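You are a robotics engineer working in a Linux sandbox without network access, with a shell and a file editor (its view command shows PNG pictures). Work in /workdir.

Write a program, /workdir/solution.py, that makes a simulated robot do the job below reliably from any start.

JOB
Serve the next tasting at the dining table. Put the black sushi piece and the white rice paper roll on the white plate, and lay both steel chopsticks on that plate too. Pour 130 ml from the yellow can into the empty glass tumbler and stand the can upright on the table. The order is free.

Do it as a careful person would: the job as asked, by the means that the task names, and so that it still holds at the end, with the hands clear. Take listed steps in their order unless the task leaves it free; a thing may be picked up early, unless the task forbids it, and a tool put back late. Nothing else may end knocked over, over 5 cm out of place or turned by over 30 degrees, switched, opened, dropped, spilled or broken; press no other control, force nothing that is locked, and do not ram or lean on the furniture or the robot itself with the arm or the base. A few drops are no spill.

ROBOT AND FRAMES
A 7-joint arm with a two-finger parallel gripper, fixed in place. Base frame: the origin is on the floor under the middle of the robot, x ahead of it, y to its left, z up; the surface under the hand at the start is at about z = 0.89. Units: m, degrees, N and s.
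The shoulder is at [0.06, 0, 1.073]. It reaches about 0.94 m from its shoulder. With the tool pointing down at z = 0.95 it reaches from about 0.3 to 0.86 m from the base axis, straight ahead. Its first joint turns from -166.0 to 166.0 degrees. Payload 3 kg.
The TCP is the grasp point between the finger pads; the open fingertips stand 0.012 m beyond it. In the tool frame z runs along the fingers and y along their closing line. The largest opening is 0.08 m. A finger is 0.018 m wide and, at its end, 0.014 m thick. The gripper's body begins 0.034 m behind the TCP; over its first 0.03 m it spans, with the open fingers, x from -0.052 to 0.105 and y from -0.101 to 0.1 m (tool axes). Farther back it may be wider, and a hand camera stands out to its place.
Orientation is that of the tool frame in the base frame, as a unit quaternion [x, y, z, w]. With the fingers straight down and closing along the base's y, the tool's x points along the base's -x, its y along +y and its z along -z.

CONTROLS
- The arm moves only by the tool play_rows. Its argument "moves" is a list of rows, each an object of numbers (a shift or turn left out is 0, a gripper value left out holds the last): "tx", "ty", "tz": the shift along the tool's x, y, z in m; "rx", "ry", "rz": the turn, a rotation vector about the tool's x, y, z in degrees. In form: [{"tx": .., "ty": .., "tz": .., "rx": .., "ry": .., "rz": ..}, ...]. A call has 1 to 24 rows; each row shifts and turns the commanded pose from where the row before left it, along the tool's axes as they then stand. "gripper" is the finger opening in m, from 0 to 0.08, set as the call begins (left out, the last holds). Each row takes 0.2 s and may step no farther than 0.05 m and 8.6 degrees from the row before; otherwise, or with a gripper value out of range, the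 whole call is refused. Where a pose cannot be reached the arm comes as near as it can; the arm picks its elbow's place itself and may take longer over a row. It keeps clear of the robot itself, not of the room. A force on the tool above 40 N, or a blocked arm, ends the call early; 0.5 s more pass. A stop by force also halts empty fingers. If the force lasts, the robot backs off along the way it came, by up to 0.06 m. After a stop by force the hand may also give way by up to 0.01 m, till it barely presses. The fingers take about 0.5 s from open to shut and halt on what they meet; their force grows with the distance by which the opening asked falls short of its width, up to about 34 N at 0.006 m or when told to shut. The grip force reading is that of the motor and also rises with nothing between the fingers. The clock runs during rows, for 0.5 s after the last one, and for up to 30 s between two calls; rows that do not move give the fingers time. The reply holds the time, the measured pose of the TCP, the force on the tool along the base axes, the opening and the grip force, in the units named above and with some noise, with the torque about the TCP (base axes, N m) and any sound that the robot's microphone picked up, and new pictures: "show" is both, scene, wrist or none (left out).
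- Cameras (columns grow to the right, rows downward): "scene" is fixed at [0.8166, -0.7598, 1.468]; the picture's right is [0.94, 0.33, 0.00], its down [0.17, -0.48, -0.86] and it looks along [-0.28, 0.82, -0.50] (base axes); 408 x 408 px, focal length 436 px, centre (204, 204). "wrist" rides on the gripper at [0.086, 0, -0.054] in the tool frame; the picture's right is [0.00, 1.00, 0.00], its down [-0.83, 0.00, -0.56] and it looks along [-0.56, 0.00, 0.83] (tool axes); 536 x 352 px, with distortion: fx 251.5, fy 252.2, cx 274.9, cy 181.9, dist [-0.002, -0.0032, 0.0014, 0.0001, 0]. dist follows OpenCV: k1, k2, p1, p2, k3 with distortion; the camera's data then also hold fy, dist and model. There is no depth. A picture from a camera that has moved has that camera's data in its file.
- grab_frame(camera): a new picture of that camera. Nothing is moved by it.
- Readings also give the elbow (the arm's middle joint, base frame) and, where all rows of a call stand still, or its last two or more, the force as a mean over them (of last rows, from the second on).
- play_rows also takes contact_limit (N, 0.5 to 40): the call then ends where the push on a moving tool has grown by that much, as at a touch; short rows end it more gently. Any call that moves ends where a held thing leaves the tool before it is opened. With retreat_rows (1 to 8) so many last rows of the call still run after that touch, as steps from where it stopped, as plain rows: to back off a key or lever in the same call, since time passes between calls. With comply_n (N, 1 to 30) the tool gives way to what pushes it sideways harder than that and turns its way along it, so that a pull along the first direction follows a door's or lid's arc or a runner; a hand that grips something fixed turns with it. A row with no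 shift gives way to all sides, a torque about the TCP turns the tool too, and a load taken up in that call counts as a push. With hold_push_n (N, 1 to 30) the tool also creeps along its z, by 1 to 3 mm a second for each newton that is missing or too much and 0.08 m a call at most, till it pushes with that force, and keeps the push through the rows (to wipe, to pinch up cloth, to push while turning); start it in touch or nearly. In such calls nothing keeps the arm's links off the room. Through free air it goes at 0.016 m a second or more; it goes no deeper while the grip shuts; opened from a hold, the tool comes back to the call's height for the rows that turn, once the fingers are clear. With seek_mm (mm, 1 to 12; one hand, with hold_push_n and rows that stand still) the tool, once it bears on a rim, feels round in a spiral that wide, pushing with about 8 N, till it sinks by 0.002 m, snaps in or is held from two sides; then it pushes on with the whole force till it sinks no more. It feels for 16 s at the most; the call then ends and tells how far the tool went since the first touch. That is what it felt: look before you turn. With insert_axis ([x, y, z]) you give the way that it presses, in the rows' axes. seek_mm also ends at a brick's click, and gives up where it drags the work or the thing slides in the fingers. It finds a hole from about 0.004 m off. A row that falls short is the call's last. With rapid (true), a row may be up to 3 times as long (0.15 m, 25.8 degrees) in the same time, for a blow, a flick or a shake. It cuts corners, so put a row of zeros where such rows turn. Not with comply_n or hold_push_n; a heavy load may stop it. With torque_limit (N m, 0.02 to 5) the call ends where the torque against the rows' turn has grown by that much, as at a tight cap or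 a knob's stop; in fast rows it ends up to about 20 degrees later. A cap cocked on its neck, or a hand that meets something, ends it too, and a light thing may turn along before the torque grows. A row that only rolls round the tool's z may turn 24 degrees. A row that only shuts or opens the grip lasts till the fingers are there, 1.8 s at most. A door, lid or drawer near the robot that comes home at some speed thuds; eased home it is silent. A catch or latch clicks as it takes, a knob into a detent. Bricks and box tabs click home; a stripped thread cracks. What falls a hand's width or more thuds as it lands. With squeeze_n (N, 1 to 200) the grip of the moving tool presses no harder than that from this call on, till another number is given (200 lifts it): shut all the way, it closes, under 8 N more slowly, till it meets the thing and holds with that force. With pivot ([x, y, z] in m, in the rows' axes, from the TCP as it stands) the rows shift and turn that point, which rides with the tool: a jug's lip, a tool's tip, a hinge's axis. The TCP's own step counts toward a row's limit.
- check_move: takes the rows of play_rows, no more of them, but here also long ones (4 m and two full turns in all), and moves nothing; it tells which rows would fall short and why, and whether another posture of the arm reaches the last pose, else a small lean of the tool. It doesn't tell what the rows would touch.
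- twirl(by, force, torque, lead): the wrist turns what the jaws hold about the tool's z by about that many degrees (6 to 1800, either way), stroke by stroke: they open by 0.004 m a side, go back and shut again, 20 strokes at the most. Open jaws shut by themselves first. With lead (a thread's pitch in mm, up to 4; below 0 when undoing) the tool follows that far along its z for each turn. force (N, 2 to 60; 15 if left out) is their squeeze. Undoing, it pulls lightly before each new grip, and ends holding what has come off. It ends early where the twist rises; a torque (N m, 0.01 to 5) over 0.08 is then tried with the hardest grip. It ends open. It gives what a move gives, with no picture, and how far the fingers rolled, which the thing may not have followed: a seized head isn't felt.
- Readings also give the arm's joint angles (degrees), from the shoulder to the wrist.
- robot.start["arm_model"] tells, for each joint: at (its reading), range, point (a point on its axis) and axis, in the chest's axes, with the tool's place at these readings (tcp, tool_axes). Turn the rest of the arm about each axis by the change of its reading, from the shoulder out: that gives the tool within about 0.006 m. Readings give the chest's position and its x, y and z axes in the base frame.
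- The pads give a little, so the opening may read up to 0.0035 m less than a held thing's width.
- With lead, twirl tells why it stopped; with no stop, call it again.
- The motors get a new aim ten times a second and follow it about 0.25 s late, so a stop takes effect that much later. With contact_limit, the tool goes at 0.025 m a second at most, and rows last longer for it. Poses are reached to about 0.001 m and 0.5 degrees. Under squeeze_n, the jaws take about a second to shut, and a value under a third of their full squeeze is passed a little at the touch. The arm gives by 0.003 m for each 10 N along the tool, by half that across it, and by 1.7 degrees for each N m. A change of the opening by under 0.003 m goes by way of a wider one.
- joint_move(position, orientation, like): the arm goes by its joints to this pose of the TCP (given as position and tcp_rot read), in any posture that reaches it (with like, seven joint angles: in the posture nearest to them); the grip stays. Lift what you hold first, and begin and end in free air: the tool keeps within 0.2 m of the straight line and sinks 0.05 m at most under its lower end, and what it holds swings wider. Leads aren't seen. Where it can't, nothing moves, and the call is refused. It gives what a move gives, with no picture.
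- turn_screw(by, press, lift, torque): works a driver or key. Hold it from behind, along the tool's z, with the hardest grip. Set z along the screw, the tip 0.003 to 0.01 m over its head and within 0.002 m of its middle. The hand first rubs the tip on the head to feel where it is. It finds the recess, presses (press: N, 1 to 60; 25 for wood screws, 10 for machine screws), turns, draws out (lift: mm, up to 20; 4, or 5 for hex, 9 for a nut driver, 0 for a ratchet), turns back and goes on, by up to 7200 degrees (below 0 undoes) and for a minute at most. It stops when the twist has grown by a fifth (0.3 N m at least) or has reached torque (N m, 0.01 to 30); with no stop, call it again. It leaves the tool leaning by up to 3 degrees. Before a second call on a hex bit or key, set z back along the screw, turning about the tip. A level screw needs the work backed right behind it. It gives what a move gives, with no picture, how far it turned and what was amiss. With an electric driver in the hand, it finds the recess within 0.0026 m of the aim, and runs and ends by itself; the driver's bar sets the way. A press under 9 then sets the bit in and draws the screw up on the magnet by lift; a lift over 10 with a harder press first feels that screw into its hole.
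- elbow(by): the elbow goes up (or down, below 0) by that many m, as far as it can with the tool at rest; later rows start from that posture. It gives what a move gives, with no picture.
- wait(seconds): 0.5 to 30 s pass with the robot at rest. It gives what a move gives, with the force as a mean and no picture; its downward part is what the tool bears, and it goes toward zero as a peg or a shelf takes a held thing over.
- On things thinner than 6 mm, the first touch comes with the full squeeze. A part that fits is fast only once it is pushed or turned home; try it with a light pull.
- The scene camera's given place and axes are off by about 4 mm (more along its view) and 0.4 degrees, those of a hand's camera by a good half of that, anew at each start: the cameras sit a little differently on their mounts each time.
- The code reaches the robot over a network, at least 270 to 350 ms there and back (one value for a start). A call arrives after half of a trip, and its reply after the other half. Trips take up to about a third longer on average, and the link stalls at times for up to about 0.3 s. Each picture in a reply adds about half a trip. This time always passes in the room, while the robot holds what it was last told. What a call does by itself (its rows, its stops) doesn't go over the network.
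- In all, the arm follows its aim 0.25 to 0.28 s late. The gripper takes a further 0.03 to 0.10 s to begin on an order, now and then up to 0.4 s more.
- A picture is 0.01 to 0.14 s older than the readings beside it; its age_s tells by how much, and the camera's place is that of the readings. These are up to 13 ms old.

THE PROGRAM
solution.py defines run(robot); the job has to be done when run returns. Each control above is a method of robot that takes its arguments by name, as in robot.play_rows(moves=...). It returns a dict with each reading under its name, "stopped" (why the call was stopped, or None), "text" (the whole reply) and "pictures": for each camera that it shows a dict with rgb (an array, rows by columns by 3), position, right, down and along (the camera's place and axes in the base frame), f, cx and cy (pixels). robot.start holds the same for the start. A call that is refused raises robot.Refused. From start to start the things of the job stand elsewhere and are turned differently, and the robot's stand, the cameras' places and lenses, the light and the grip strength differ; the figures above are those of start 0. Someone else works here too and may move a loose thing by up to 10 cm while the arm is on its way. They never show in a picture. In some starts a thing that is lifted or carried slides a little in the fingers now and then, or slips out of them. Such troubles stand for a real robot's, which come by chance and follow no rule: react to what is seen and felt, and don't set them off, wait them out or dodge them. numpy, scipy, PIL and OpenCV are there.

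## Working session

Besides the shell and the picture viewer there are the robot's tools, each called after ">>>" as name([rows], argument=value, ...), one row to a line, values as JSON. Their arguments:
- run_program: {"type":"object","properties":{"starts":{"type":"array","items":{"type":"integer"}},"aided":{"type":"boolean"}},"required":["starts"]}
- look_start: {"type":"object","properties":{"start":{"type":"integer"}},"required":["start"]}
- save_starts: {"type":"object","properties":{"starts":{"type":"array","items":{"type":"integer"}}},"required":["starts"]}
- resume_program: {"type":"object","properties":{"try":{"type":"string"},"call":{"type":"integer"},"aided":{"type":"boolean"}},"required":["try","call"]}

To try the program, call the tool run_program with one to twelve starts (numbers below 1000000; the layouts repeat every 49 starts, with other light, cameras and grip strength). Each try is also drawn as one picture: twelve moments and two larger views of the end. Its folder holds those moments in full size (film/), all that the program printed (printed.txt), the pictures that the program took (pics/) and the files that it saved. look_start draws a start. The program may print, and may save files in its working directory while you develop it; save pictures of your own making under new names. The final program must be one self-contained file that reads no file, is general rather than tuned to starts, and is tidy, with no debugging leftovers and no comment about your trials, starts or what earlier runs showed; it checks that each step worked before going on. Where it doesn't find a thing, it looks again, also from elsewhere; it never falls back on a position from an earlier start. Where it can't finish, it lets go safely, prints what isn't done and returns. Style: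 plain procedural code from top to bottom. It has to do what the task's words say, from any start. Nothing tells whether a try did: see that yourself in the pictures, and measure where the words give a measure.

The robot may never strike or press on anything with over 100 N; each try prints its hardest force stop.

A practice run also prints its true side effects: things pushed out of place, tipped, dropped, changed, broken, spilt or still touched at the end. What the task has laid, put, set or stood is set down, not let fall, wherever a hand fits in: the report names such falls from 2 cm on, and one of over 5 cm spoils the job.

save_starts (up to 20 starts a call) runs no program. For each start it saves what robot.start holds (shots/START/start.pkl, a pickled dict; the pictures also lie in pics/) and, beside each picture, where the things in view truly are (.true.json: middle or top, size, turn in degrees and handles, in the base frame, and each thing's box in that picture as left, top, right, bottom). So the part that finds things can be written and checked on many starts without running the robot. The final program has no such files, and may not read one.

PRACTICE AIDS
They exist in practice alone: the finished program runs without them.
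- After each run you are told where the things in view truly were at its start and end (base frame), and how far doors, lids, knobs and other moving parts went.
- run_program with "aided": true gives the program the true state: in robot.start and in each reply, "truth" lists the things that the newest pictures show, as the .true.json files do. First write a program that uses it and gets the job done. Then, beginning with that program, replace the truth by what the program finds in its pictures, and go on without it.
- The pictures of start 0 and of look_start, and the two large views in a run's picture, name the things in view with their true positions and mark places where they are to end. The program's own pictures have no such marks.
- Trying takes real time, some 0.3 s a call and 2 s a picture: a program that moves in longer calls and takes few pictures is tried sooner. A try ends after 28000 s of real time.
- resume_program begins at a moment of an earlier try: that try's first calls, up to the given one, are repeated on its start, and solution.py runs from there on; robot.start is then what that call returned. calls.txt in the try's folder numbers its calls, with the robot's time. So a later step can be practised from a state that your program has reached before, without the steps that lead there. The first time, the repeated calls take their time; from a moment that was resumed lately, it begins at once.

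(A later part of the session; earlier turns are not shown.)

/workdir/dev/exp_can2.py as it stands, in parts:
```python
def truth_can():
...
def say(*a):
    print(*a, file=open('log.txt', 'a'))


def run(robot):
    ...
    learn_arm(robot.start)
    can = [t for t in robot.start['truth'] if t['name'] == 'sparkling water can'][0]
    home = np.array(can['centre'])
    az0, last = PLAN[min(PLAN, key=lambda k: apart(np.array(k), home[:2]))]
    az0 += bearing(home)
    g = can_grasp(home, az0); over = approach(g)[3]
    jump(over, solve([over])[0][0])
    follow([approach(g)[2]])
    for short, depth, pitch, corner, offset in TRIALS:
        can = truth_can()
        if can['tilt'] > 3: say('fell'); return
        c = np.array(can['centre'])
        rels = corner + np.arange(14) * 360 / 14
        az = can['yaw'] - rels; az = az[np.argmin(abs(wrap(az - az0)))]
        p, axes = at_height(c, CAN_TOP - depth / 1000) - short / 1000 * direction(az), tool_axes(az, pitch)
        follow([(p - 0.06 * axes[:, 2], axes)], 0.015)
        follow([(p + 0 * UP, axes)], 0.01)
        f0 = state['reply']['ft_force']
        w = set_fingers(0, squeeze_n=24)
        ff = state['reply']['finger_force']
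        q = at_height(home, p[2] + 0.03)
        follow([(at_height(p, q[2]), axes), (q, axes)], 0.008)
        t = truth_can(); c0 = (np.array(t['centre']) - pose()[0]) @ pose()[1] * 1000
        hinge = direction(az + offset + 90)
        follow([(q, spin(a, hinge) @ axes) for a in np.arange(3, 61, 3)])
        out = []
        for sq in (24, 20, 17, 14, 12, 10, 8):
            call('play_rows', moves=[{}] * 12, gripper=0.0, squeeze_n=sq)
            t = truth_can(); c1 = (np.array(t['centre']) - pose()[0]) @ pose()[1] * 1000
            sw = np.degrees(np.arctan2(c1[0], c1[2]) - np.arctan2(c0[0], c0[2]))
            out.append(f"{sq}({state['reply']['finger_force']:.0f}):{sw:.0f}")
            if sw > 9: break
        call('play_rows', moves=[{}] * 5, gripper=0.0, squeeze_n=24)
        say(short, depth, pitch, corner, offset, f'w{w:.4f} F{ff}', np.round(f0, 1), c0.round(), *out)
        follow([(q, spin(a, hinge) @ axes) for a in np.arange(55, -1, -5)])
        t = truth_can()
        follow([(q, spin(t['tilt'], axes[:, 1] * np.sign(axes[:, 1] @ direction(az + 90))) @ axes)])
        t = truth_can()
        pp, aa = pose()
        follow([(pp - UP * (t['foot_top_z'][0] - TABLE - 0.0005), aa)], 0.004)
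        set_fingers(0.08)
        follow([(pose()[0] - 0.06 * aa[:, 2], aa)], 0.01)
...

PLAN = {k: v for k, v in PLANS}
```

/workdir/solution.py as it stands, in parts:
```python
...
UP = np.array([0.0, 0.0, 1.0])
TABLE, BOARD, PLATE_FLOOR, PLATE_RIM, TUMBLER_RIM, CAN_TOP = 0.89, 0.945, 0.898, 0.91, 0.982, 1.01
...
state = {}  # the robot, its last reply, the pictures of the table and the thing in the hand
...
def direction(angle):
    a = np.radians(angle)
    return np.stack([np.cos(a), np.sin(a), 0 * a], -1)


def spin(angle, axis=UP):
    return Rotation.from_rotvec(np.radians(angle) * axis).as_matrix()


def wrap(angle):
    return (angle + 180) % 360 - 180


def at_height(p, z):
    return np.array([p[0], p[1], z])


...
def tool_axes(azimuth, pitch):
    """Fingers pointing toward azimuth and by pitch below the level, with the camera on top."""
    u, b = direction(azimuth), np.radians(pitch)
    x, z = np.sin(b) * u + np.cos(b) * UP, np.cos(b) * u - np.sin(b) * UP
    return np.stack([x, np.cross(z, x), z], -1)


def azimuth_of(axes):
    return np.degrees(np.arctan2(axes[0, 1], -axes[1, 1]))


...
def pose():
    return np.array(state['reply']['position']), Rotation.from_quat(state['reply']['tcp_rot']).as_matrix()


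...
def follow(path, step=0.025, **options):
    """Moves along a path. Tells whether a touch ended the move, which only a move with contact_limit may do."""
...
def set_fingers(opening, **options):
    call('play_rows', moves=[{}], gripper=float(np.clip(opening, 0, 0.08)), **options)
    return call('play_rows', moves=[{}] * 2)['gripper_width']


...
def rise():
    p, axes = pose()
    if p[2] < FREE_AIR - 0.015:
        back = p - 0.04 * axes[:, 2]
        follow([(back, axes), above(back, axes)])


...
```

```bash
cd /workdir; python - <<'EOF'
s=open('/workdir/dev/exp_can2.py').read()
s=s.replace("PLAN = {k: v for k, v in PLANS}\n","""PLAN = {(0.539, 0.502): (0, 34), (0.519, 0.634): (0, 27), (0.973, -0.082): (0, 29), (0.623, 0.081): (20, 31), (0.324, 0.573): (20, 200)}
TRIALS = [(6, 24, 45, e, 0) for e in (0, 3, -3, 6, -6, 9, -9, 12.9, 0, 4.5, -4.5, 12.9)]
""").replace("in TRIALS:","in TRIALS * (last == 34):").replace("squeeze_n=24","squeeze_n=27").replace("(24, 20, 17,","(27, 22, 18,")
open('/workdir/dev/exp_can2.py','w').write(s)
EOF
cat src/p[0-9]*.py dev/exp_can2.py > solution.py; python -m py_compile solution.py
```

```text
(no output)
```

>>> run_program(starts=[27,5,19,13,7], aided=true)

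```text
start 27: the program crashed; ended at 355 s after 193 calls; force stops 0; side effects: can is still touched; picture: runs/021_start27/film.png
truly, at the start (base frame, m): steel chopstick middle [0.52, -0.1, 0.893], turned -136.0 degrees; side plate middle [0.325, 0.12, 0.9], turned 27.0 degrees; steel chopstick middle [0.816, -0.215, 0.893], turned -135.0 degrees; sushi piece middle [0.727, 0.114, 0.958]; rice paper roll middle [0.829, 0.239, 0.966]; sparkling water can middle [0.539, 0.502, 0.95], turned -135.0 degrees; tumbler middle [0.373, 0.467, 0.936], turned -25.0 degrees; pickled cabbage bit middle [0.582, 0.232, 0.95], turned -45.0 degrees; pickled cabbage bit middle [0.63, 0.177, 0.949], turned -45.0 degrees; nut cheese crumb middle [0.694, 0.301, 0.951], turned -45.0 degrees; nut cheese crumb middle [0.697, 0.339, 0.949], turned -48.0 degrees; courgette lasagne middle [0.667, 0.387, 0.963]
truly, at the end (base frame, m): steel chopstick middle [0.52, -0.1, 0.893], turned -136.0 degrees; steel chopstick middle [0.816, -0.215, 0.893], turned -135.0 degrees; sushi piece middle [0.727, 0.114, 0.958]; rice paper roll middle [0.829, 0.239, 0.966]; sparkling water can middle [0.518, 0.48, 0.953], turned -132.0 degrees; tumbler middle [0.373, 0.467, 0.936], turned -25.0 degrees; ring pull middle [0.504, 0.468, 1.012], turned to 15.9 degrees (shut 0.0, open 80.0); steel fork middle [0.637, 0.457, 0.955], turned 35.0 degrees; dip dish middle [0.481, 0.601, 0.905], turned -45.0 degrees; courgette lasagne middle [0.667, 0.387, 0.963]; teaspoon middle [0.421, 0.393, 0.897], turned 51.0 degrees; brown paper liner middle [0.688, 0.383, 0.945]; clear sauce cup middle [0.671, 0.672, 0.906], turned -45.0 degrees; nut cheese crumb middle [0.762, 0.388,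 0.951], turned -45.0 degrees; nut cheese crumb middle [0.794, 0.402, 0.95], turned -48.0 degrees; bamboo serving board middle [0.738, 0.267, 0.917], turned -40.0 degrees
truly, parts that move: ring pull turns from 0 (shut) to 80 (open) degrees: 16 at the start, 15.9 to 16 on the way, 15.9 at the end
Traceback (most recent call last):
  File "solution.py", line 1358, in run
    follow([(q, spin(a, hinge) @ axes) for a in np.arange(3, 61, 3)])
    ~~~~~~^^^^^^^^^^^^^^^^^^^^^^^^^^^^^^^^^^^^^^^^^^^^^^^^^^^^^^^^^^^
  File "solution.py", line 265, in follow
    raise Trouble(f'a move was stopped: {stopped}')
<run_path>.Trouble: a move was stopped: stopped in row 12: the held thing left the tool; the commanded pose is now the measured one

start 5: the program ran to its end; ended at 34 s after 15 calls; force stops 0; side effects: none; picture: runs/021_start5/film.png
truly, at the start (base frame, m): steel chopstick middle [0.523, 0.051, 0.893], turned 22.0 degrees; side plate middle [0.39, 0.197, 0.9], turned -117.0 degrees; steel chopstick middle [0.6, -0.073, 0.893], turned -128.0 degrees; sushi piece middle [0.692, 0.22, 0.958]; rice paper roll middle [0.794, 0.345, 0.966]; sparkling water can middle [0.519, 0.634, 0.95], turned -40.0 degrees; tumbler middle [0.272, 0.392, 0.936], turned -113.0 degrees; pickled cabbage bit middle [0.595, 0.282, 0.949], turned -45.0 degrees; pickled cabbage bit middle [0.547, 0.338, 0.95], turned -45.0 degrees
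truly, at the end (base frame, m): steel chopstick middle [0.523, 0.051, 0.893], turned 22.0 degrees; side plate middle [0.39, 0.197, 0.9], turned -117.0 degrees; steel chopstick middle [0.6, -0.073, 0.893], turned -128.0 degrees; sushi piece middle [0.692, 0.22, 0.958]; rice paper roll middle [0.794, 0.345, 0.966]; sparkling water can middle [0.522, 0.64, 0.95], turned -40.0 degrees; tumbler middle [0.272, 0.392, 0.936], turned -113.0 degrees; ring pull middle [0.529, 0.634, 1.012], turned to 16.0 degrees (shut 0.0, open 80.0); steel fork middle [0.602, 0.563, 0.955], turned 34.0 degrees; courgette lasagne middle [0.632, 0.493, 0.963]; teaspoon middle [0.385, 0.499, 0.897], turned 51.0 degrees; dip dish middle [0.445, 0.707, 0.905], turned -45.0 degrees; brown paper liner middle [0.653, 0.489, 0.945]; nut cheese crumb middle [0.705, 0.496, 0.949], turned -45.0 degrees; nut cheese crumb middle [0.659, 0.407, 0.951], turned -45.0 degrees; pickled cabbage bit middle [0.547, 0.338, 0.95], turned -45.0 degrees
truly, parts that move: ring pull turns from 0 (shut) to 80 (open) degrees: 16 at the start, 16 to 16 on the way, 16 at the end
last 27 [25.9, 25.9, 25.4, 26.0]

start 19: the program crashed; ended at 14 s after 8 calls; force stops 0; side effects: can is still touched; picture: runs/021_start19/film.png
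truly, at the start (base frame, m): steel chopstick middle [0.28, -0.464, 0.893], turned 82.0 degrees; side plate middle [0.331, -0.189, 0.9], turned 86.0 degrees; steel chopstick middle [0.458, -0.607, 0.893], turned -72.0 degrees; sushi piece middle [0.595, -0.434, 0.958]; rice paper roll middle [0.755, -0.418, 0.966]; sparkling water can middle [0.973, -0.082, 0.95], turned -166.0 degrees; tumbler middle [0.432, 0.095, 0.936], turned -27.0 degrees
truly, at the end (base frame, m): steel chopstick middle [0.28, -0.464, 0.893], turned 82.0 degrees; side plate middle [0.331, -0.189, 0.9], turned 86.0 degrees; steel chopstick middle [0.458, -0.607, 0.893], turned -72.0 degrees; sushi piece middle [0.595, -0.434, 0.958]; rice paper roll middle [0.755, -0.418, 0.966]; sparkling water can middle [0.965, -0.081, 0.964], turned -165.0 degrees; tumbler middle [0.432, 0.095, 0.936], turned -27.0 degrees; ring pull middle [0.967, -0.084, 1.026], turned to 16.0 degrees (shut 0.0, open 80.0); clear sauce cup middle [0.95, 0.0, 0.906], turned -90.0 degrees; nut cheese crumb middle [0.845, -0.277, 0.95], turned -93.0 degrees; nut cheese crumb middle [0.812, -0.265, 0.951], turned -90.0 degrees; courgette lasagne middle [0.745, -0.199, 0.963]; brown paper liner middle [0.757, -0.217, 0.945]; nut cheese crumb middle [0.797, -0.29, 0.95], turned -90.0 degrees; dip dish middle [0.765, 0.085, 0.905], turned -90.0 degrees; nut cheese crumb middle [0.703, -0.279, 0.951], turned -90.0 degrees
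truly, parts that move: ring pull turns from 0 (shut) to 80 (open) degrees: 16 at the start, 16 to 16 on the way, 16 at the end
Traceback (most recent call last):
  File "solution.py", line 1380, in run
    follow([(g[0] + 0.02 * UP, g[1])] + [(g[0] + 0.02 * UP, spin(a, direction(az0 + 90)) @ g[1]) for a in (20, 40, 20, 0)] + [g], 0.005)
    ~~~~~~^^^^^^^^^^^^^^^^^^^^^^^^^^^^^^^^^^^^^^^^^^^^^^^^^^^^^^^^^^^^^^^^^^^^^^^^^^^^^^^^^^^^^^^^^^^^^^^^^^^^^^^^^^^^^^^^^^^^^^^^^^^^^^
  File "solution.py", line 268, in follow
    raise Trouble('a move fell short')
<run_path>.Trouble: a move fell short

start 13: the program ran to its end; ended at 31 s after 15 calls; force stops 0; side effects: none; picture: runs/021_start13/film.png
truly, at the start (base frame, m): steel chopstick middle [0.36, -0.597, 0.893], turned -156.0 degrees; side plate middle [0.338, -0.183, 0.9], turned -42.0 degrees; steel chopstick middle [0.39, -0.793, 0.893], turned -57.0 degrees; sushi piece middle [0.595, -0.434, 0.958]; rice paper roll middle [0.755, -0.418, 0.966]; sparkling water can middle [0.623, 0.081, 0.95], turned 13.0 degrees; tumbler middle [0.353, 0.156, 0.936], turned -176.0 degrees; pickled cabbage bit middle [0.57, -0.321, 0.949], turned -90.0 degrees; pickled cabbage bit middle [0.576, -0.248, 0.95], turned -90.0 degrees
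truly, at the end (base frame, m): steel chopstick middle [0.36, -0.597, 0.893], turned -156.0 degrees; side plate middle [0.338, -0.183, 0.9], turned -42.0 degrees; steel chopstick middle [0.39, -0.793, 0.893], turned -57.0 degrees; sushi piece middle [0.595, -0.434, 0.958]; rice paper roll middle [0.755, -0.418, 0.966]; sparkling water can middle [0.623, 0.08, 0.95], turned 14.0 degrees; tumbler middle [0.353, 0.156, 0.936], turned -176.0 degrees; ring pull middle [0.632, 0.082, 1.012], turned to 16.0 degrees (shut 0.0, open 80.0); teaspoon middle [0.575, -0.02, 0.897], turned 6.0 degrees; dip dish middle [0.765, 0.085, 0.905], turned -90.0 degrees; steel fork middle [0.773, -0.128, 0.955], turned -11.0 degrees; courgette lasagne middle [0.745, -0.199, 0.963]; brown paper liner middle [0.757, -0.217, 0.945]; clear sauce cup middle [0.95, 0.0, 0.906], turned -90.0 degrees; bamboo serving board middle [0.71, -0.334, 0.917], turned -86.0 degrees
truly, parts that move: ring pull turns from 0 (shut) to 80 (open) degrees: 16 at the start, 16 to 16 on the way, 16 at the end
last 31 [29.4, 29.3, 29.3, 29.7]

start 7: the program crashed; ended at 20 s after 8 calls; force stops 0; side effects: can is still touched; picture: runs/021_start7/film.png
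truly, at the start (base frame, m): steel chopstick middle [0.54, -0.085, 0.893], turned -178.0 degrees; side plate middle [0.353, 0.139, 0.9], turned 70.0 degrees; steel chopstick middle [0.776, -0.133, 0.893], turned 125.0 degrees; sushi piece middle [0.657, 0.185, 0.958]; rice paper roll middle [0.759, 0.31, 0.966]; sparkling water can middle [0.324, 0.573, 0.95], turned -165.0 degrees; tumbler middle [0.108, 0.288, 0.936], turned 102.0 degrees; pickled cabbage bit middle [0.559, 0.247, 0.949], turned -45.0 degrees; pickled cabbage bit middle [0.512, 0.303, 0.95], turned -45.0 degrees
truly, at the end (base frame, m): steel chopstick middle [0.54, -0.085, 0.893], turned -178.0 degrees; sushi piece middle [0.657, 0.185, 0.958]; rice paper roll middle [0.759, 0.31, 0.966]; sparkling water can middle [0.325, 0.564, 0.962], turned -167.0 degrees; tumbler middle [0.108, 0.288, 0.936], turned 102.0 degrees; ring pull middle [0.317, 0.575, 1.023], turned to 16.0 degrees (shut 0.0, open 80.0); teaspoon middle [0.35, 0.463, 0.897], turned 51.0 degrees; dip dish middle [0.41, 0.672, 0.905], turned -45.0 degrees; steel fork middle [0.566, 0.527, 0.955], turned 34.0 degrees; courgette lasagne middle [0.597, 0.457, 0.963]; brown paper liner middle [0.618, 0.453, 0.945]; clear sauce cup middle [0.601, 0.742, 0.906], turned -45.0 degrees; bamboo serving board middle [0.667, 0.337, 0.917], turned -40.0 degrees
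truly, parts that move: ring pull turns from 0 (shut) to 80 (open) degrees: 16 at the start, 16 to 16 on the way, 16 at the end
Traceback (most recent call last):
  File "solution.py", line 1380, in run
    follow([(g[0] + 0.02 * UP, g[1])] + [(g[0] + 0.02 * UP, spin(a, direction(az0 + 90)) @ g[1]) for a in (20, 40, 20, 0)] + [g], 0.005)
    ~~~~~~^^^^^^^^^^^^^^^^^^^^^^^^^^^^^^^^^^^^^^^^^^^^^^^^^^^^^^^^^^^^^^^^^^^^^^^^^^^^^^^^^^^^^^^^^^^^^^^^^^^^^^^^^^^^^^^^^^^^^^^^^^^^^^
  File "solution.py", line 268, in follow
    raise Trouble('a move fell short')
<run_path>.Trouble: a move fell short
```

```bash
cd /workdir; tail -n 30 runs/021_start*/log.txt
```

```text
6 24 45 0 0 w0.0627 F27.1 [ 0.3 -1.   0.3] [-22.   1.  29.] 27(27):0 22(28):0 18(18):0 14(15):2 12(11):11
6 24 45 3 0 w0.0629 F28.2 [-0.8 -0.3 -0.5] [-20.  -1.  29.] 27(28):8 22(28):8 18(18):10
6 24 45 -3 0 w0.0629 F27.4 [0.3 0.5 0.3] [-20.   0.  30.] 27(27):8 22(26):8 18(17):8 14(14):12
6 24 45 6 0 w0.0630 F28.0 [-0.3 -0.2  0.5] [-20.  -1.  30.] 27(27):3 22(28):3 18(15):28
6 24 45 -6 0 w0.0631 F27.7 [ 0.  -0.4 -0.3] [-23.   0.  31.] 27(26):14
6 24 45 9 0 w0.0632 F28.0 [-0.3 -0.8  1.3] [-19.  -0.  30.] 27(25):25
6 24 45 -9 0 w0.0632 F27.7 [-0.6 -1.1 -0.5] [-22.   1.  30.] 27(28):1 22(28):1 18(17):44
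6 24 45 12.9 0 w0.0638 F27.6 [0.2 0.1 0.3] [-21.   0.  29.] 27(28):3 22(29):2 18(18):35
```

```bash
cd /workdir; cat runs/021_start7/calls.txt | cut -c1-200 | tail -5; grep -n "squeeze" runs/007_start2/solution.py | tail -5 | cut -c1-200; for d in runs/007_*; do echo $d; head -c 500 $d/printed.txt; echo; done
```

```text
4 12.9 s play_rows
5 14.7 s play_rows
6 16.0 s play_rows
7 18.6 s play_rows
8 20.1 s play_rows
runs/007_start2

runs/007_start21

runs/007_start26

runs/007_start32

runs/007_start4

runs/007_start7
```

```bash
cd /workdir; ls runs/007_start2; grep -n "squeeze\|gripper=" runs/00[3-7]_start*/solution.py | grep -v "def \|GRIP\[" | awk -F: '{k=substr($1,6,3)$3; if(!(k in s)){s[k]=1; print}}' | cut -c1-210 | head -30
```

```text
calls.txt
film
film.png
log.pkl
log.txt
pics
printed.txt
solution.py
runs/004_start0/solution.py:98:    r=call('play_rows',moves=[{}],gripper=0.0); print(r['text']); snap('shut')
runs/004_start0/solution.py:120:    call('play_rows',moves=[{}],gripper=0.08); move(g-0.08*R[:,2],R); print('tare',weigh())
runs/006_start0/solution.py:141:        go(g+0.1*UP-0.03*R[:,2],R,gripper=w); go(g-0.05*R[:,2],R); t2=near(snap('pre'),name,c); say('pre',brief(t2))
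runs/006_start0/solution.py:146:        r=call('play_rows',moves=[{}],gripper=0.0,squeeze_n=sq); say('shut',rd(r)); g=pose()[0]
runs/006_start0/solution.py:153:        r=call('play_rows',moves=[{}],gripper=min(0.08,r['gripper_width']+0.011),squeeze_n=200); say('open',rd(r))
runs/006_start0/solution.py:155:    go(*view_pose(np.r_[plate[:2],1.15]),gripper=0.08); snap('plate')
runs/007_start2/solution.py:133:    r=call('play_rows',moves=[{}],gripper=0.0); say(r['gripper_width'],r['finger_force']); snap('shut')
runs/007_start2/solution.py:152:    call('play_rows',moves=[{}],gripper=0.08); go(g-0.08*R[:,2],R)
```

```bash
cd /workdir; python - <<'EOF'
s=open('/workdir/dev/exp_can2.py').read()
s=s.replace("for short, depth, pitch, corner, offset in TRIALS * (last == 34):","for short, depth, pitch, corner, offset, wiggle in TRIALS * (last == 34):")
s=s.replace("        w = set_fingers(0, squeeze_n=27)\n","""        if wiggle:
            set_fingers(0, squeeze_n=wiggle[0])
            follow([(p, spin(a, axes[:, 1]) @ axes) for a in [wiggle[1], -wiggle[1]] * wiggle[2] + [0]])
        w = set_fingers(0, squeeze_n=27)
""")
s=s.replace("        hinge = direction(az + offset + 90)\n","        hinge = direction(az + offset + 90); rel = wrap(14 * (t['yaw'] - azimuth_of(pose()[1]))) / 14\n")
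s=s.replace("say(short, depth, pitch, corner, offset,","say(corner, wiggle, f'rel {rel:.1f} tilt {t0}',").replace("t = truth_can(); c0 =","t = truth_can(); t0 = t['tilt']; c0 =")
s=s.replace("(27, 22, 18, 17, 14, 12, 10, 8)","(27, 18, 14)").replace("(27, 22, 18, 14, 12, 10, 8)","(27, 18, 14)")
s=s.replace("    can = truth_can()\n    g = can_grasp","    last = np.random.uniform(30.5, 36)\n    can = truth_can()\n    g = can_grasp")
s=s[:s.index('PLAN = ')]+"""PLAN = {(0.539, 0.502): (0, 34), (0.725, 0.161): (25, 34), (0.623, 0.081): (20, 31)}
TRIALS = [(6, 24, 45, e, 0, w) for e in (4, -4, 7, -7) for w in (None, (6, 5, 1), (6, 5, 3), (12, 5, 2))]
"""
open('/workdir/dev/exp_can3.py','w').write(s)
EOF
grep -n "for sq in" dev/exp_can3.py; cat src/p[0-9]*.py dev/exp_can3.py > solution.py; python -m py_compile solution.py
```

```text
47:        for sq in (27, 18, 14):
```

>>> run_program(starts=[76,22,62,111], aided=true)

```text
start 76: the program ran to its end; ended at 771 s after 403 calls; force stops 0; side effects: none; picture: runs/022_start76/film.png
truly, at the start (base frame, m): steel chopstick middle [0.52, -0.1, 0.893], turned -136.0 degrees; side plate middle [0.325, 0.12, 0.9], turned 27.0 degrees; steel chopstick middle [0.816, -0.215, 0.893], turned -135.0 degrees; sushi piece middle [0.727, 0.114, 0.958]; rice paper roll middle [0.829, 0.239, 0.966]; sparkling water can middle [0.539, 0.502, 0.95], turned -135.0 degrees; tumbler middle [0.373, 0.467, 0.936], turned -25.0 degrees
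truly, at the end (base frame, m): steel chopstick middle [0.52, -0.1, 0.893], turned -136.0 degrees; side plate middle [0.325, 0.12, 0.9], turned 27.0 degrees; steel chopstick middle [0.816, -0.215, 0.893], turned -135.0 degrees; sushi piece middle [0.727, 0.114, 0.958]; rice paper roll middle [0.829, 0.239, 0.966]; sparkling water can middle [0.543, 0.51, 0.95], turned -134.0 degrees; tumbler middle [0.373, 0.467, 0.936], turned -25.0 degrees; ring pull middle [0.537, 0.503, 1.011], turned to 13.9 degrees (shut 0.0, open 80.0); steel fork middle [0.637, 0.457, 0.955], turned 35.0 degrees; courgette lasagne middle [0.667, 0.387, 0.963]; dip dish middle [0.481, 0.601, 0.905], turned -45.0 degrees; teaspoon middle [0.421, 0.393, 0.897], turned 51.0 degrees; brown paper liner middle [0.688, 0.383, 0.945]; nut cheese crumb middle [0.74, 0.39, 0.949], turned -45.0 degrees; nut cheese crumb middle [0.694, 0.301, 0.951], turned -45.0 degrees; nut cheese crumb middle [0.762, 0.388, 0.951], turned -45.0 degrees
truly, parts that move: ring pull turns from 0 (shut) to 80 (open) degrees: 16 at the start, 13.9 to 16 on the way, 13.9 at the end
last 31.139608545046382 [27.5, 27.7, 27.3, 28.1]

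start 22: the program ran to its end; ended at 765 s after 397 calls; force stops 0; side effects: none; picture: runs/022_start22/film.png
truly, at the start (base frame, m): steel chopstick middle [0.422, -0.463, 0.893], turned 179.0 degrees; side plate middle [0.438, -0.267, 0.9], turned -70.0 degrees; steel chopstick middle [0.376, -0.706, 0.893], turned 93.0 degrees; sushi piece middle [0.695, -0.384, 0.958]; rice paper roll middle [0.855, -0.368, 0.966]; sparkling water can middle [0.725, 0.161, 0.95], turned 26.0 degrees; tumbler middle [0.404, 0.108, 0.936], turned -36.0 degrees; pickled cabbage bit middle [0.676, -0.198, 0.95], turned -90.0 degrees; pickled cabbage bit middle [0.67, -0.271, 0.949], turned -90.0 degrees; teaspoon middle [0.675, 0.03, 0.897], turned 6.0 degrees; ring pull middle [0.733, 0.165, 1.012], turned to 16.0 degrees (shut 0.0, open 80.0); nut cheese crumb middle [0.803, -0.229, 0.951], turned -90.0 degrees; courgette lasagne middle [0.846, -0.149, 0.963]
truly, at the end (base frame, m): steel chopstick middle [0.422, -0.463, 0.893], turned 179.0 degrees; side plate middle [0.438, -0.267, 0.9], turned -70.0 degrees; steel chopstick middle [0.376, -0.706, 0.893], turned 93.0 degrees; sushi piece middle [0.695, -0.384, 0.958]; rice paper roll middle [0.855, -0.368, 0.966]; sparkling water can middle [0.74, 0.169, 0.95], turned 24.0 degrees; tumbler middle [0.404, 0.108, 0.936], turned -36.0 degrees; ring pull middle [0.748, 0.173, 1.012], turned to 15.6 degrees (shut 0.0, open 80.0); teaspoon middle [0.675, 0.03, 0.897], turned 6.0 degrees; dip dish middle [0.865, 0.135, 0.905], turned -90.0 degrees; steel fork middle [0.873, -0.078, 0.955], turned -11.0 degrees; courgette lasagne middle [0.846, -0.149, 0.963]; brown paper liner middle [0.857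, -0.167, 0.945]; clear sauce cup middle [1.05, 0.05, 0.906], turned -90.0 degrees
truly, parts that move: ring pull turns from 0 (shut) to 80 (open) degrees: 16 at the start, 15.6 to 16 on the way, 15.6 at the end
last 30.858397690786422 [23.8, 24.1, 24.4, 24.0]

start 62: the program ran to its end; ended at 31 s after 15 calls; force stops 0; side effects: none; picture: runs/022_start62/film.png
truly, at the start (base frame, m): steel chopstick middle [0.36, -0.597, 0.893], turned -156.0 degrees; side plate middle [0.338, -0.183, 0.9], turned -42.0 degrees; steel chopstick middle [0.39, -0.793, 0.893], turned -57.0 degrees; sushi piece middle [0.595, -0.434, 0.958]; rice paper roll middle [0.755, -0.418, 0.966]; sparkling water can middle [0.623, 0.081, 0.95], turned 13.0 degrees; tumbler middle [0.353, 0.156, 0.936], turned -176.0 degrees; pickled cabbage bit middle [0.576, -0.248, 0.95], turned -90.0 degrees; pickled cabbage bit middle [0.57, -0.321, 0.949], turned -90.0 degrees; pickled cabbage bit middle [0.579, -0.339, 0.948], turned -90.0 degrees; nut cheese crumb middle [0.703, -0.279, 0.951], turned -90.0 degrees; courgette lasagne middle [0.745, -0.199, 0.963]; nut cheese crumb middle [0.733, -0.254, 0.949], turned -93.0 degrees; ring pull middle [0.632, 0.083, 1.012], turned to 16.0 degrees (shut 0.0, open 80.0); teaspoon middle [0.575, -0.02, 0.897], turned 6.0 degrees; brown paper liner middle [0.757, -0.217, 0.945]
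truly, at the end (base frame, m): steel chopstick middle [0.36, -0.597, 0.893], turned -156.0 degrees; side plate middle [0.338, -0.183, 0.9], turned -42.0 degrees; steel chopstick middle [0.39, -0.793, 0.893], turned -57.0 degrees; sushi piece middle [0.595, -0.434, 0.958]; rice paper roll middle [0.755, -0.418, 0.966]; sparkling water can middle [0.623, 0.08, 0.95], turned 13.0 degrees; tumbler middle [0.353, 0.156, 0.936], turned -176.0 degrees; ring pull middle [0.632, 0.082, 1.012], turned to 16.0 degrees (shut 0.0, open 80.0); teaspoon middle [0.575, -0.02, 0.897], turned 6.0 degrees; dip dish middle [0.765, 0.085, 0.905], turned -90.0 degrees; steel fork middle [0.773, -0.128, 0.955], turned -11.0 degrees; courgette lasagne middle [0.745, -0.199, 0.963]; pickled cabbage bit middle [0.576, -0.248, 0.95], turned -90.0 degrees; brown paper liner middle [0.757, -0.217, 0.945]; clear sauce cup middle [0.95, 0.0, 0.906], turned -90.0 degrees
truly, parts that move: ring pull turns from 0 (shut) to 80 (open) degrees: 16 at the start, 16 to 16 on the way, 16 at the end
last 30.976585068843736 [30.5, 31.0, 30.8, 30.7]

start 111: the program ran to its end; ended at 32 s after 15 calls; force stops 0; side effects: none; picture: runs/022_start111/film.png
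truly, at the start (base frame, m): steel chopstick middle [0.36, -0.597, 0.893], turned -156.0 degrees; side plate middle [0.338, -0.183, 0.9], turned -42.0 degrees; steel chopstick middle [0.39, -0.793, 0.893], turned -57.0 degrees; sushi piece middle [0.595, -0.434, 0.958]; rice paper roll middle [0.755, -0.418, 0.966]; sparkling water can middle [0.623, 0.081, 0.95], turned 14.0 degrees; tumbler middle [0.353, 0.156, 0.936], turned -176.0 degrees; ring pull middle [0.632, 0.083, 1.012], turned to 16.0 degrees (shut 0.0, open 80.0); teaspoon middle [0.575, -0.02, 0.897], turned 6.0 degrees; pickled cabbage bit middle [0.576, -0.248, 0.95], turned -90.0 degrees; courgette lasagne middle [0.746, -0.199, 0.963]; steel fork middle [0.774, -0.128, 0.955], turned -11.0 degrees; pickled cabbage bit middle [0.57, -0.321, 0.949], turned -90.0 degrees; brown paper liner middle [0.757, -0.216, 0.945]; nut cheese crumb middle [0.704, -0.279, 0.951], turned -90.0 degrees; dip dish middle [0.765, 0.085, 0.905], turned -90.0 degrees
truly, at the end (base frame, m): steel chopstick middle [0.36, -0.597, 0.893], turned -156.0 degrees; side plate middle [0.338, -0.183, 0.9], turned -42.0 degrees; steel chopstick middle [0.39, -0.793, 0.893], turned -57.0 degrees; sushi piece middle [0.595, -0.434, 0.958]; rice paper roll middle [0.755, -0.418, 0.966]; sparkling water can middle [0.623, 0.082, 0.95], turned 13.0 degrees; tumbler middle [0.353, 0.156, 0.936], turned -176.0 degrees; ring pull middle [0.632, 0.084, 1.012], turned to 16.0 degrees (shut 0.0, open 80.0); teaspoon middle [0.575, -0.02, 0.897], turned 6.0 degrees; dip dish middle [0.765, 0.085, 0.905], turned -90.0 degrees; steel fork middle [0.774, -0.128, 0.955], turned -11.0 degrees; courgette lasagne middle [0.746, -0.199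, 0.963]; pickled cabbage bit middle [0.576, -0.248, 0.95], turned -90.0 degrees; brown paper liner middle [0.757, -0.216, 0.945]; clear sauce cup middle [0.95, 0.0, 0.906], turned -90.0 degrees; bamboo serving board middle [0.71, -0.333, 0.917], turned -85.0 degrees
truly, parts that move: ring pull turns from 0 (shut) to 80 (open) degrees: 16 at the start, 16 to 16 on the way, 16 at the end
last 31.60600272867388 [32.9, 33.2, 32.8, 33.2]
```

```bash
cd /workdir; tail -n 30 runs/022_start*/log.txt
```

```text
==> runs/022_start22/log.txt <==
4 None rel 3.9 tilt 0 w0.0640 F25.1 [0.1 0.3 0.5] [-20.  -0.  30.] 27(25):1 18(17):19
4 (6, 5, 1) rel 3.0 tilt 2 w0.0640 F22.5 [ 0.4 -0.2 -0.1] [-19.   0.  31.] 27(25):9 18(18):9
4 (6, 5, 3) rel 0.2 tilt 0 w0.0626 F24.9 [-0.9  0.  -0.6] [-21.   1.  30.] 27(25):0 18(17):-0 14(14):0
4 (12, 5, 2) rel 0.3 tilt 1 w0.0629 F24.7 [ 0.8 -0.3 -0.4] [-19.   0.  30.] 27(25):1 18(18):1 14(13):0
-4 None rel -4.3 tilt 0 w0.0630 F25.3 [-0.4  0.1 -0.7] [-20.   0.  30.] 27(25):-0 18(17):15
-4 (6, 5, 1) rel -1.9 tilt 2 w0.0624 F25.2 [ 0.7 -0.6  0.2] [-20.   0.  30.] 27(25):4 18(18):5 14(13):10
-4 (6, 5, 3) rel -0.1 tilt 1 w0.0614 F26.6 [-0.7  0.1  0. ] [-19.  -0.  30.] 27(26):-0 18(18):-0 14(13):-0
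-4 (12, 5, 2) rel -0.9 tilt 0 w0.0621 F24.9 [ 0.2 -0.2 -0.3] [-19.  -0.  29.] 27(25):-1 18(18):-0 14(14):5
7 None rel 7.0 tilt 0 w0.0628 F24.6 [ 0.2 -0.3  0.1] [-21.   1.  30.] 27(25):1 18(16):26
7 (6, 5, 1) rel 4.4 tilt 1 w0.0623 F24.9 [ 0.  -0.5  0.4] [-21.  -0.  29.] 27(25):2 18(17):25
7 (6, 5, 3) rel 1.7 tilt 2 w0.0617 F25.7 [ 0.  -0.2  0.4] [-18.  -0.  30.] 27(26):1 18(17):6 14(17):6
7 (12, 5, 2) rel 2.9 tilt 0 w0.0622 F22.7 [ 0.2 -0.4 -0.2] [-21.  -0.  29.] 27(26):9
-7 None rel -5.9 tilt 0 w0.0622 F24.6 [-0.3  0.6 -0.2] [-19.  -0.  29.] 27(25):13
-7 (6, 5, 1) rel -6.2 tilt 0 w0.0625 F23.6 [-0.5  0.2 -0.3] [-20.   0.  29.] 27(24):2 18(16):30
-7 (6, 5, 3) rel -1.0 tilt 0 w0.0613 F25.1 [ 0.4  0.4 -0.3] [-21.   0.  29.] 27(25):0 18(17):5 14(13):10
-7 (12, 5, 2) rel -2.8 tilt 2 w0.0618 F24.7 [ 0.5 -0.5  0.1] [-20.   0.  28.] 27(25):2 18(17):10

==> runs/022_start76/log.txt <==
4 None rel 3.9 tilt 0 w0.0636 F25.1 [ 0.  -0.4 -0.7] [-22.   0.  30.] 27(27):10
4 (6, 5, 1) rel 1.2 tilt 1 w0.0632 F24.2 [-0.3 -0.7 -0.3] [-17.   0.  28.] 27(24):2 18(17):2 14(17):2
4 (6, 5, 3) rel 0.2 tilt 3 w0.0629 F24.6 [-0.5 -0.2 -0.6] [-14.   0.  25.] 27(25):1 18(18):1 14(13):0
4 (12, 5, 2) rel -0.0 tilt 1 w0.0628 F25.1 [ 0.  -0.2  0.1] [-20.  -1.  29.] 27(25):0 18(18):-1 14(13):0
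-4 None rel -4.2 tilt 0 w0.0639 F24.9 [ 0.2 -0.1 -0.1] [-21.  -1.  28.] 27(22):14
-4 (6, 5, 1) rel -1.9 tilt 2 w0.0635 F24.6 [ 0.4  0.4 -0.1] [-18.  -0.  29.] 27(23):3 18(17):3 14(17):3
-4 (6, 5, 3) rel 0.1 tilt 1 w0.0627 F26.0 [ 0.5  0.3 -0.3] [-16.   0.  28.] 27(26):-0 18(18):-1 14(13):-0
-4 (12, 5, 2) rel -0.2 tilt 1 w0.0626 F24.7 [ 1.3 -0.4  0.1] [-17.   0.  28.] 27(24):-0 18(17):0 14(13):-1
7 None rel 6.7 tilt 0 w0.0641 F24.6 [-0.1 -0.6  0.5] [-20.   0.  30.] 27(24):2 18(15):30
7 (6, 5, 1) rel 0.9 tilt 0 w0.0639 F24.8 [ 0.7 -0.3  0.7] [-22.   0.  32.] 27(24):2 18(18):2 14(13):7
7 (6, 5, 3) rel 4.8 tilt 2 w0.0637 F24.5 [-0.1 -0.5  0.4] [-19.  -0.  31.] 27(25):1 18(16):29
7 (12, 5, 2) rel 4.2 tilt 2 w0.0638 F24.9 [-0.5  0.5  0.5] [-18.   0.  28.] 27(26):1 18(17):2 14(12):5
-7 None rel -6.9 tilt 1 w0.0643 F24.5 [-0.5  0.6  0.6] [-21.  -1.  30.] 27(26):5 18(17):29
-7 (6, 5, 1) rel -4.4 tilt 0 w0.0637 F24.1 [ 0.2 -0.1 -0.4] [-21.  -0.  30.] 27(24):1 18(16):23
-7 (6, 5, 3) rel 0.2 tilt 1 w0.0625 F26.6 [ 0.3 -0.6 -0.6] [-12.  -0.  27.] 27(27):0 18(18):-1 14(13):-0
-7 (12, 5, 2) rel -0.7 tilt 1 w0.0631 F26.2 [ 0.8 -0.7  0.7] [-19.   1.  28.] 27(26):3 18(17):6 14(17):6
```

```bash
cd /workdir; python - <<'EOF'
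s=open('/workdir/dev/exp_can3.py').read()
a=s.index("    for short, depth"); b=s.index("    last = np.random")
s=s[:a]+'''    for corner, (sq, amp, cycles, depth, drift) in TRIALS:
        can = truth_can()
        if can['tilt'] > 3: say('fell'); return
        c = np.array(can['centre'])
        az = can['yaw'] - corner - np.arange(14) * 360 / 14; az = az[np.argmin(abs(wrap(az - az0)))]
        p, axes = at_height(c, CAN_TOP - depth / 1000) - 0.006 * direction(az) + np.r_[np.random.normal(0, 0.001, 2), 0], tool_axes(az, 45)
        follow([(p - 0.03 * axes[:, 2], axes), (p, axes)], 0.01)
        set_fingers(0, squeeze_n=sq)
        rocks = [amp, -amp] * cycles + [0]
        follow([(p - drift / 1000 * (i + 1) / len(rocks) * UP, spin(a, axes[:, 1]) @ axes) for i, a in enumerate(rocks)])
        f = state['reply']['ft_force']
        w = set_fingers(0, squeeze_n=27)
        t = truth_can(); d = (np.array(t['centre']) - pose()[0]) * 1000
        say((sq, amp, cycles, depth, drift), corner, f"rel {wrap(14 * (t['yaw'] - azimuth_of(pose()[1]))) / 14:.1f} tilt {t['tilt']} short {d @ direction(az):.0f} depth {60 + d[2]:.0f} foot {t['foot_top_z'][0]} moved {(np.array(t['centre']) - c) @ direction(az) * 1000:.0f} w {w} F {state['reply']['finger_force']}", f)
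        pp, aa = pose()
        follow([(pp + 0.01 * UP, aa), (at_height(home, pp[2] + 0.01) - at_height(d, 0) / 1000, aa), (at_height(home, pp[2] - t['foot_top_z'][0] + TABLE) - at_height(d, 0) / 1000, aa)], 0.005)
        set_fingers(0.08)
    rise()


PLAN = {(0.539, 0.502): (0, 34), (0.725, 0.161): (25, 34), (0.623, 0.081): (20, 31)}
TRIALS = [(e, w) for w in ((6, 5, 4, 24, 0), (6, 5, 4, 22, 4), (6, 4, 6, 21, 6), (4, 5, 4, 23, 2), (10, 4, 5, 22, 4), (6, 3, 8, 23, 3)) for e in (3, -3, 7, -7, 10)]
'''
open('/workdir/dev/exp_can4.py','w').write(s)
EOF
cat src/p[0-9]*.py dev/exp_can4.py > solution.py; python -m py_compile solution.py
```

```text
(no output)
```

>>> run_program(starts=[76,22], aided=true)

```text
start 76: the program ran to its end; ended at 665 s after 341 calls; force stops 0; side effects: none; picture: runs/023_start76/film.png
truly, at the start (base frame, m): steel chopstick middle [0.52, -0.1, 0.893], turned -136.0 degrees; side plate middle [0.325, 0.12, 0.9], turned 27.0 degrees; steel chopstick middle [0.816, -0.215, 0.893], turned -135.0 degrees; sushi piece middle [0.727, 0.114, 0.958]; rice paper roll middle [0.829, 0.239, 0.966]; sparkling water can middle [0.539, 0.502, 0.95], turned -135.0 degrees; tumbler middle [0.373, 0.467, 0.936], turned -25.0 degrees
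truly, at the end (base frame, m): steel chopstick middle [0.52, -0.1, 0.893], turned -136.0 degrees; side plate middle [0.325, 0.12, 0.9], turned 27.0 degrees; steel chopstick middle [0.816, -0.215, 0.893], turned -135.0 degrees; sushi piece middle [0.727, 0.114, 0.958]; rice paper roll middle [0.829, 0.239, 0.966]; sparkling water can middle [0.539, 0.503, 0.95], turned -141.0 degrees; tumbler middle [0.373, 0.467, 0.936], turned -25.0 degrees; ring pull middle [0.531, 0.497, 1.011], turned to 13.0 degrees (shut 0.0, open 80.0); steel fork middle [0.637, 0.457, 0.955], turned 35.0 degrees; courgette lasagne middle [0.667, 0.387, 0.963]; teaspoon middle [0.421, 0.393, 0.897], turned 51.0 degrees; dip dish middle [0.481, 0.601, 0.905], turned -45.0 degrees; brown paper liner middle [0.688, 0.383, 0.945]; nut cheese crumb middle [0.74, 0.39, 0.949], turned -45.0 degrees; nut cheese crumb middle [0.694, 0.301, 0.951], turned -45.0 degrees; pickled cabbage bit middle [0.582, 0.232, 0.95], turned -45.0 degrees
truly, parts that move: ring pull turns from 0 (shut) to 80 (open) degrees: 16 at the start, 13 to 16 on the way, 13 at the end

start 22: the program ran to its end; ended at 639 s after 340 calls; force stops 0; side effects: none; picture: runs/023_start22/film.png
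truly, at the start (base frame, m): steel chopstick middle [0.422, -0.463, 0.893], turned 179.0 degrees; side plate middle [0.438, -0.267, 0.9], turned -70.0 degrees; steel chopstick middle [0.376, -0.706, 0.893], turned 93.0 degrees; sushi piece middle [0.695, -0.384, 0.958]; rice paper roll middle [0.855, -0.368, 0.966]; sparkling water can middle [0.725, 0.161, 0.95], turned 26.0 degrees; tumbler middle [0.404, 0.108, 0.936], turned -36.0 degrees; pickled cabbage bit middle [0.676, -0.198, 0.95], turned -90.0 degrees; pickled cabbage bit middle [0.67, -0.271, 0.949], turned -90.0 degrees; teaspoon middle [0.675, 0.03, 0.897], turned 6.0 degrees; ring pull middle [0.733, 0.165, 1.012], turned to 16.0 degrees (shut 0.0, open 80.0); nut cheese crumb middle [0.803, -0.229, 0.951], turned -90.0 degrees; courgette lasagne middle [0.846, -0.149, 0.963]
truly, at the end (base frame, m): steel chopstick middle [0.422, -0.463, 0.893], turned 179.0 degrees; side plate middle [0.438, -0.267, 0.9], turned -70.0 degrees; steel chopstick middle [0.376, -0.706, 0.893], turned 93.0 degrees; sushi piece middle [0.695, -0.384, 0.958]; rice paper roll middle [0.855, -0.368, 0.966]; sparkling water can middle [0.725, 0.161, 0.95], turned -11.0 degrees; tumbler middle [0.404, 0.108, 0.936], turned -36.0 degrees; ring pull middle [0.734, 0.159, 1.012], turned to 15.7 degrees (shut 0.0, open 80.0); teaspoon middle [0.675, 0.03, 0.897], turned 6.0 degrees; dip dish middle [0.865, 0.135, 0.905], turned -90.0 degrees; steel fork middle [0.873, -0.078, 0.955], turned -11.0 degrees; courgette lasagne middle [0.846, -0.149, 0.963]; brown paper liner middle [0.857, -0.167, 0.945]; clear sauce cup middle [1.05, 0.05, 0.906], turned -90.0 degrees
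truly, parts that move: ring pull turns from 0 (shut) to 80 (open) degrees: 16 at the start, 15.7 to 16 on the way, 15.7 at the end
```

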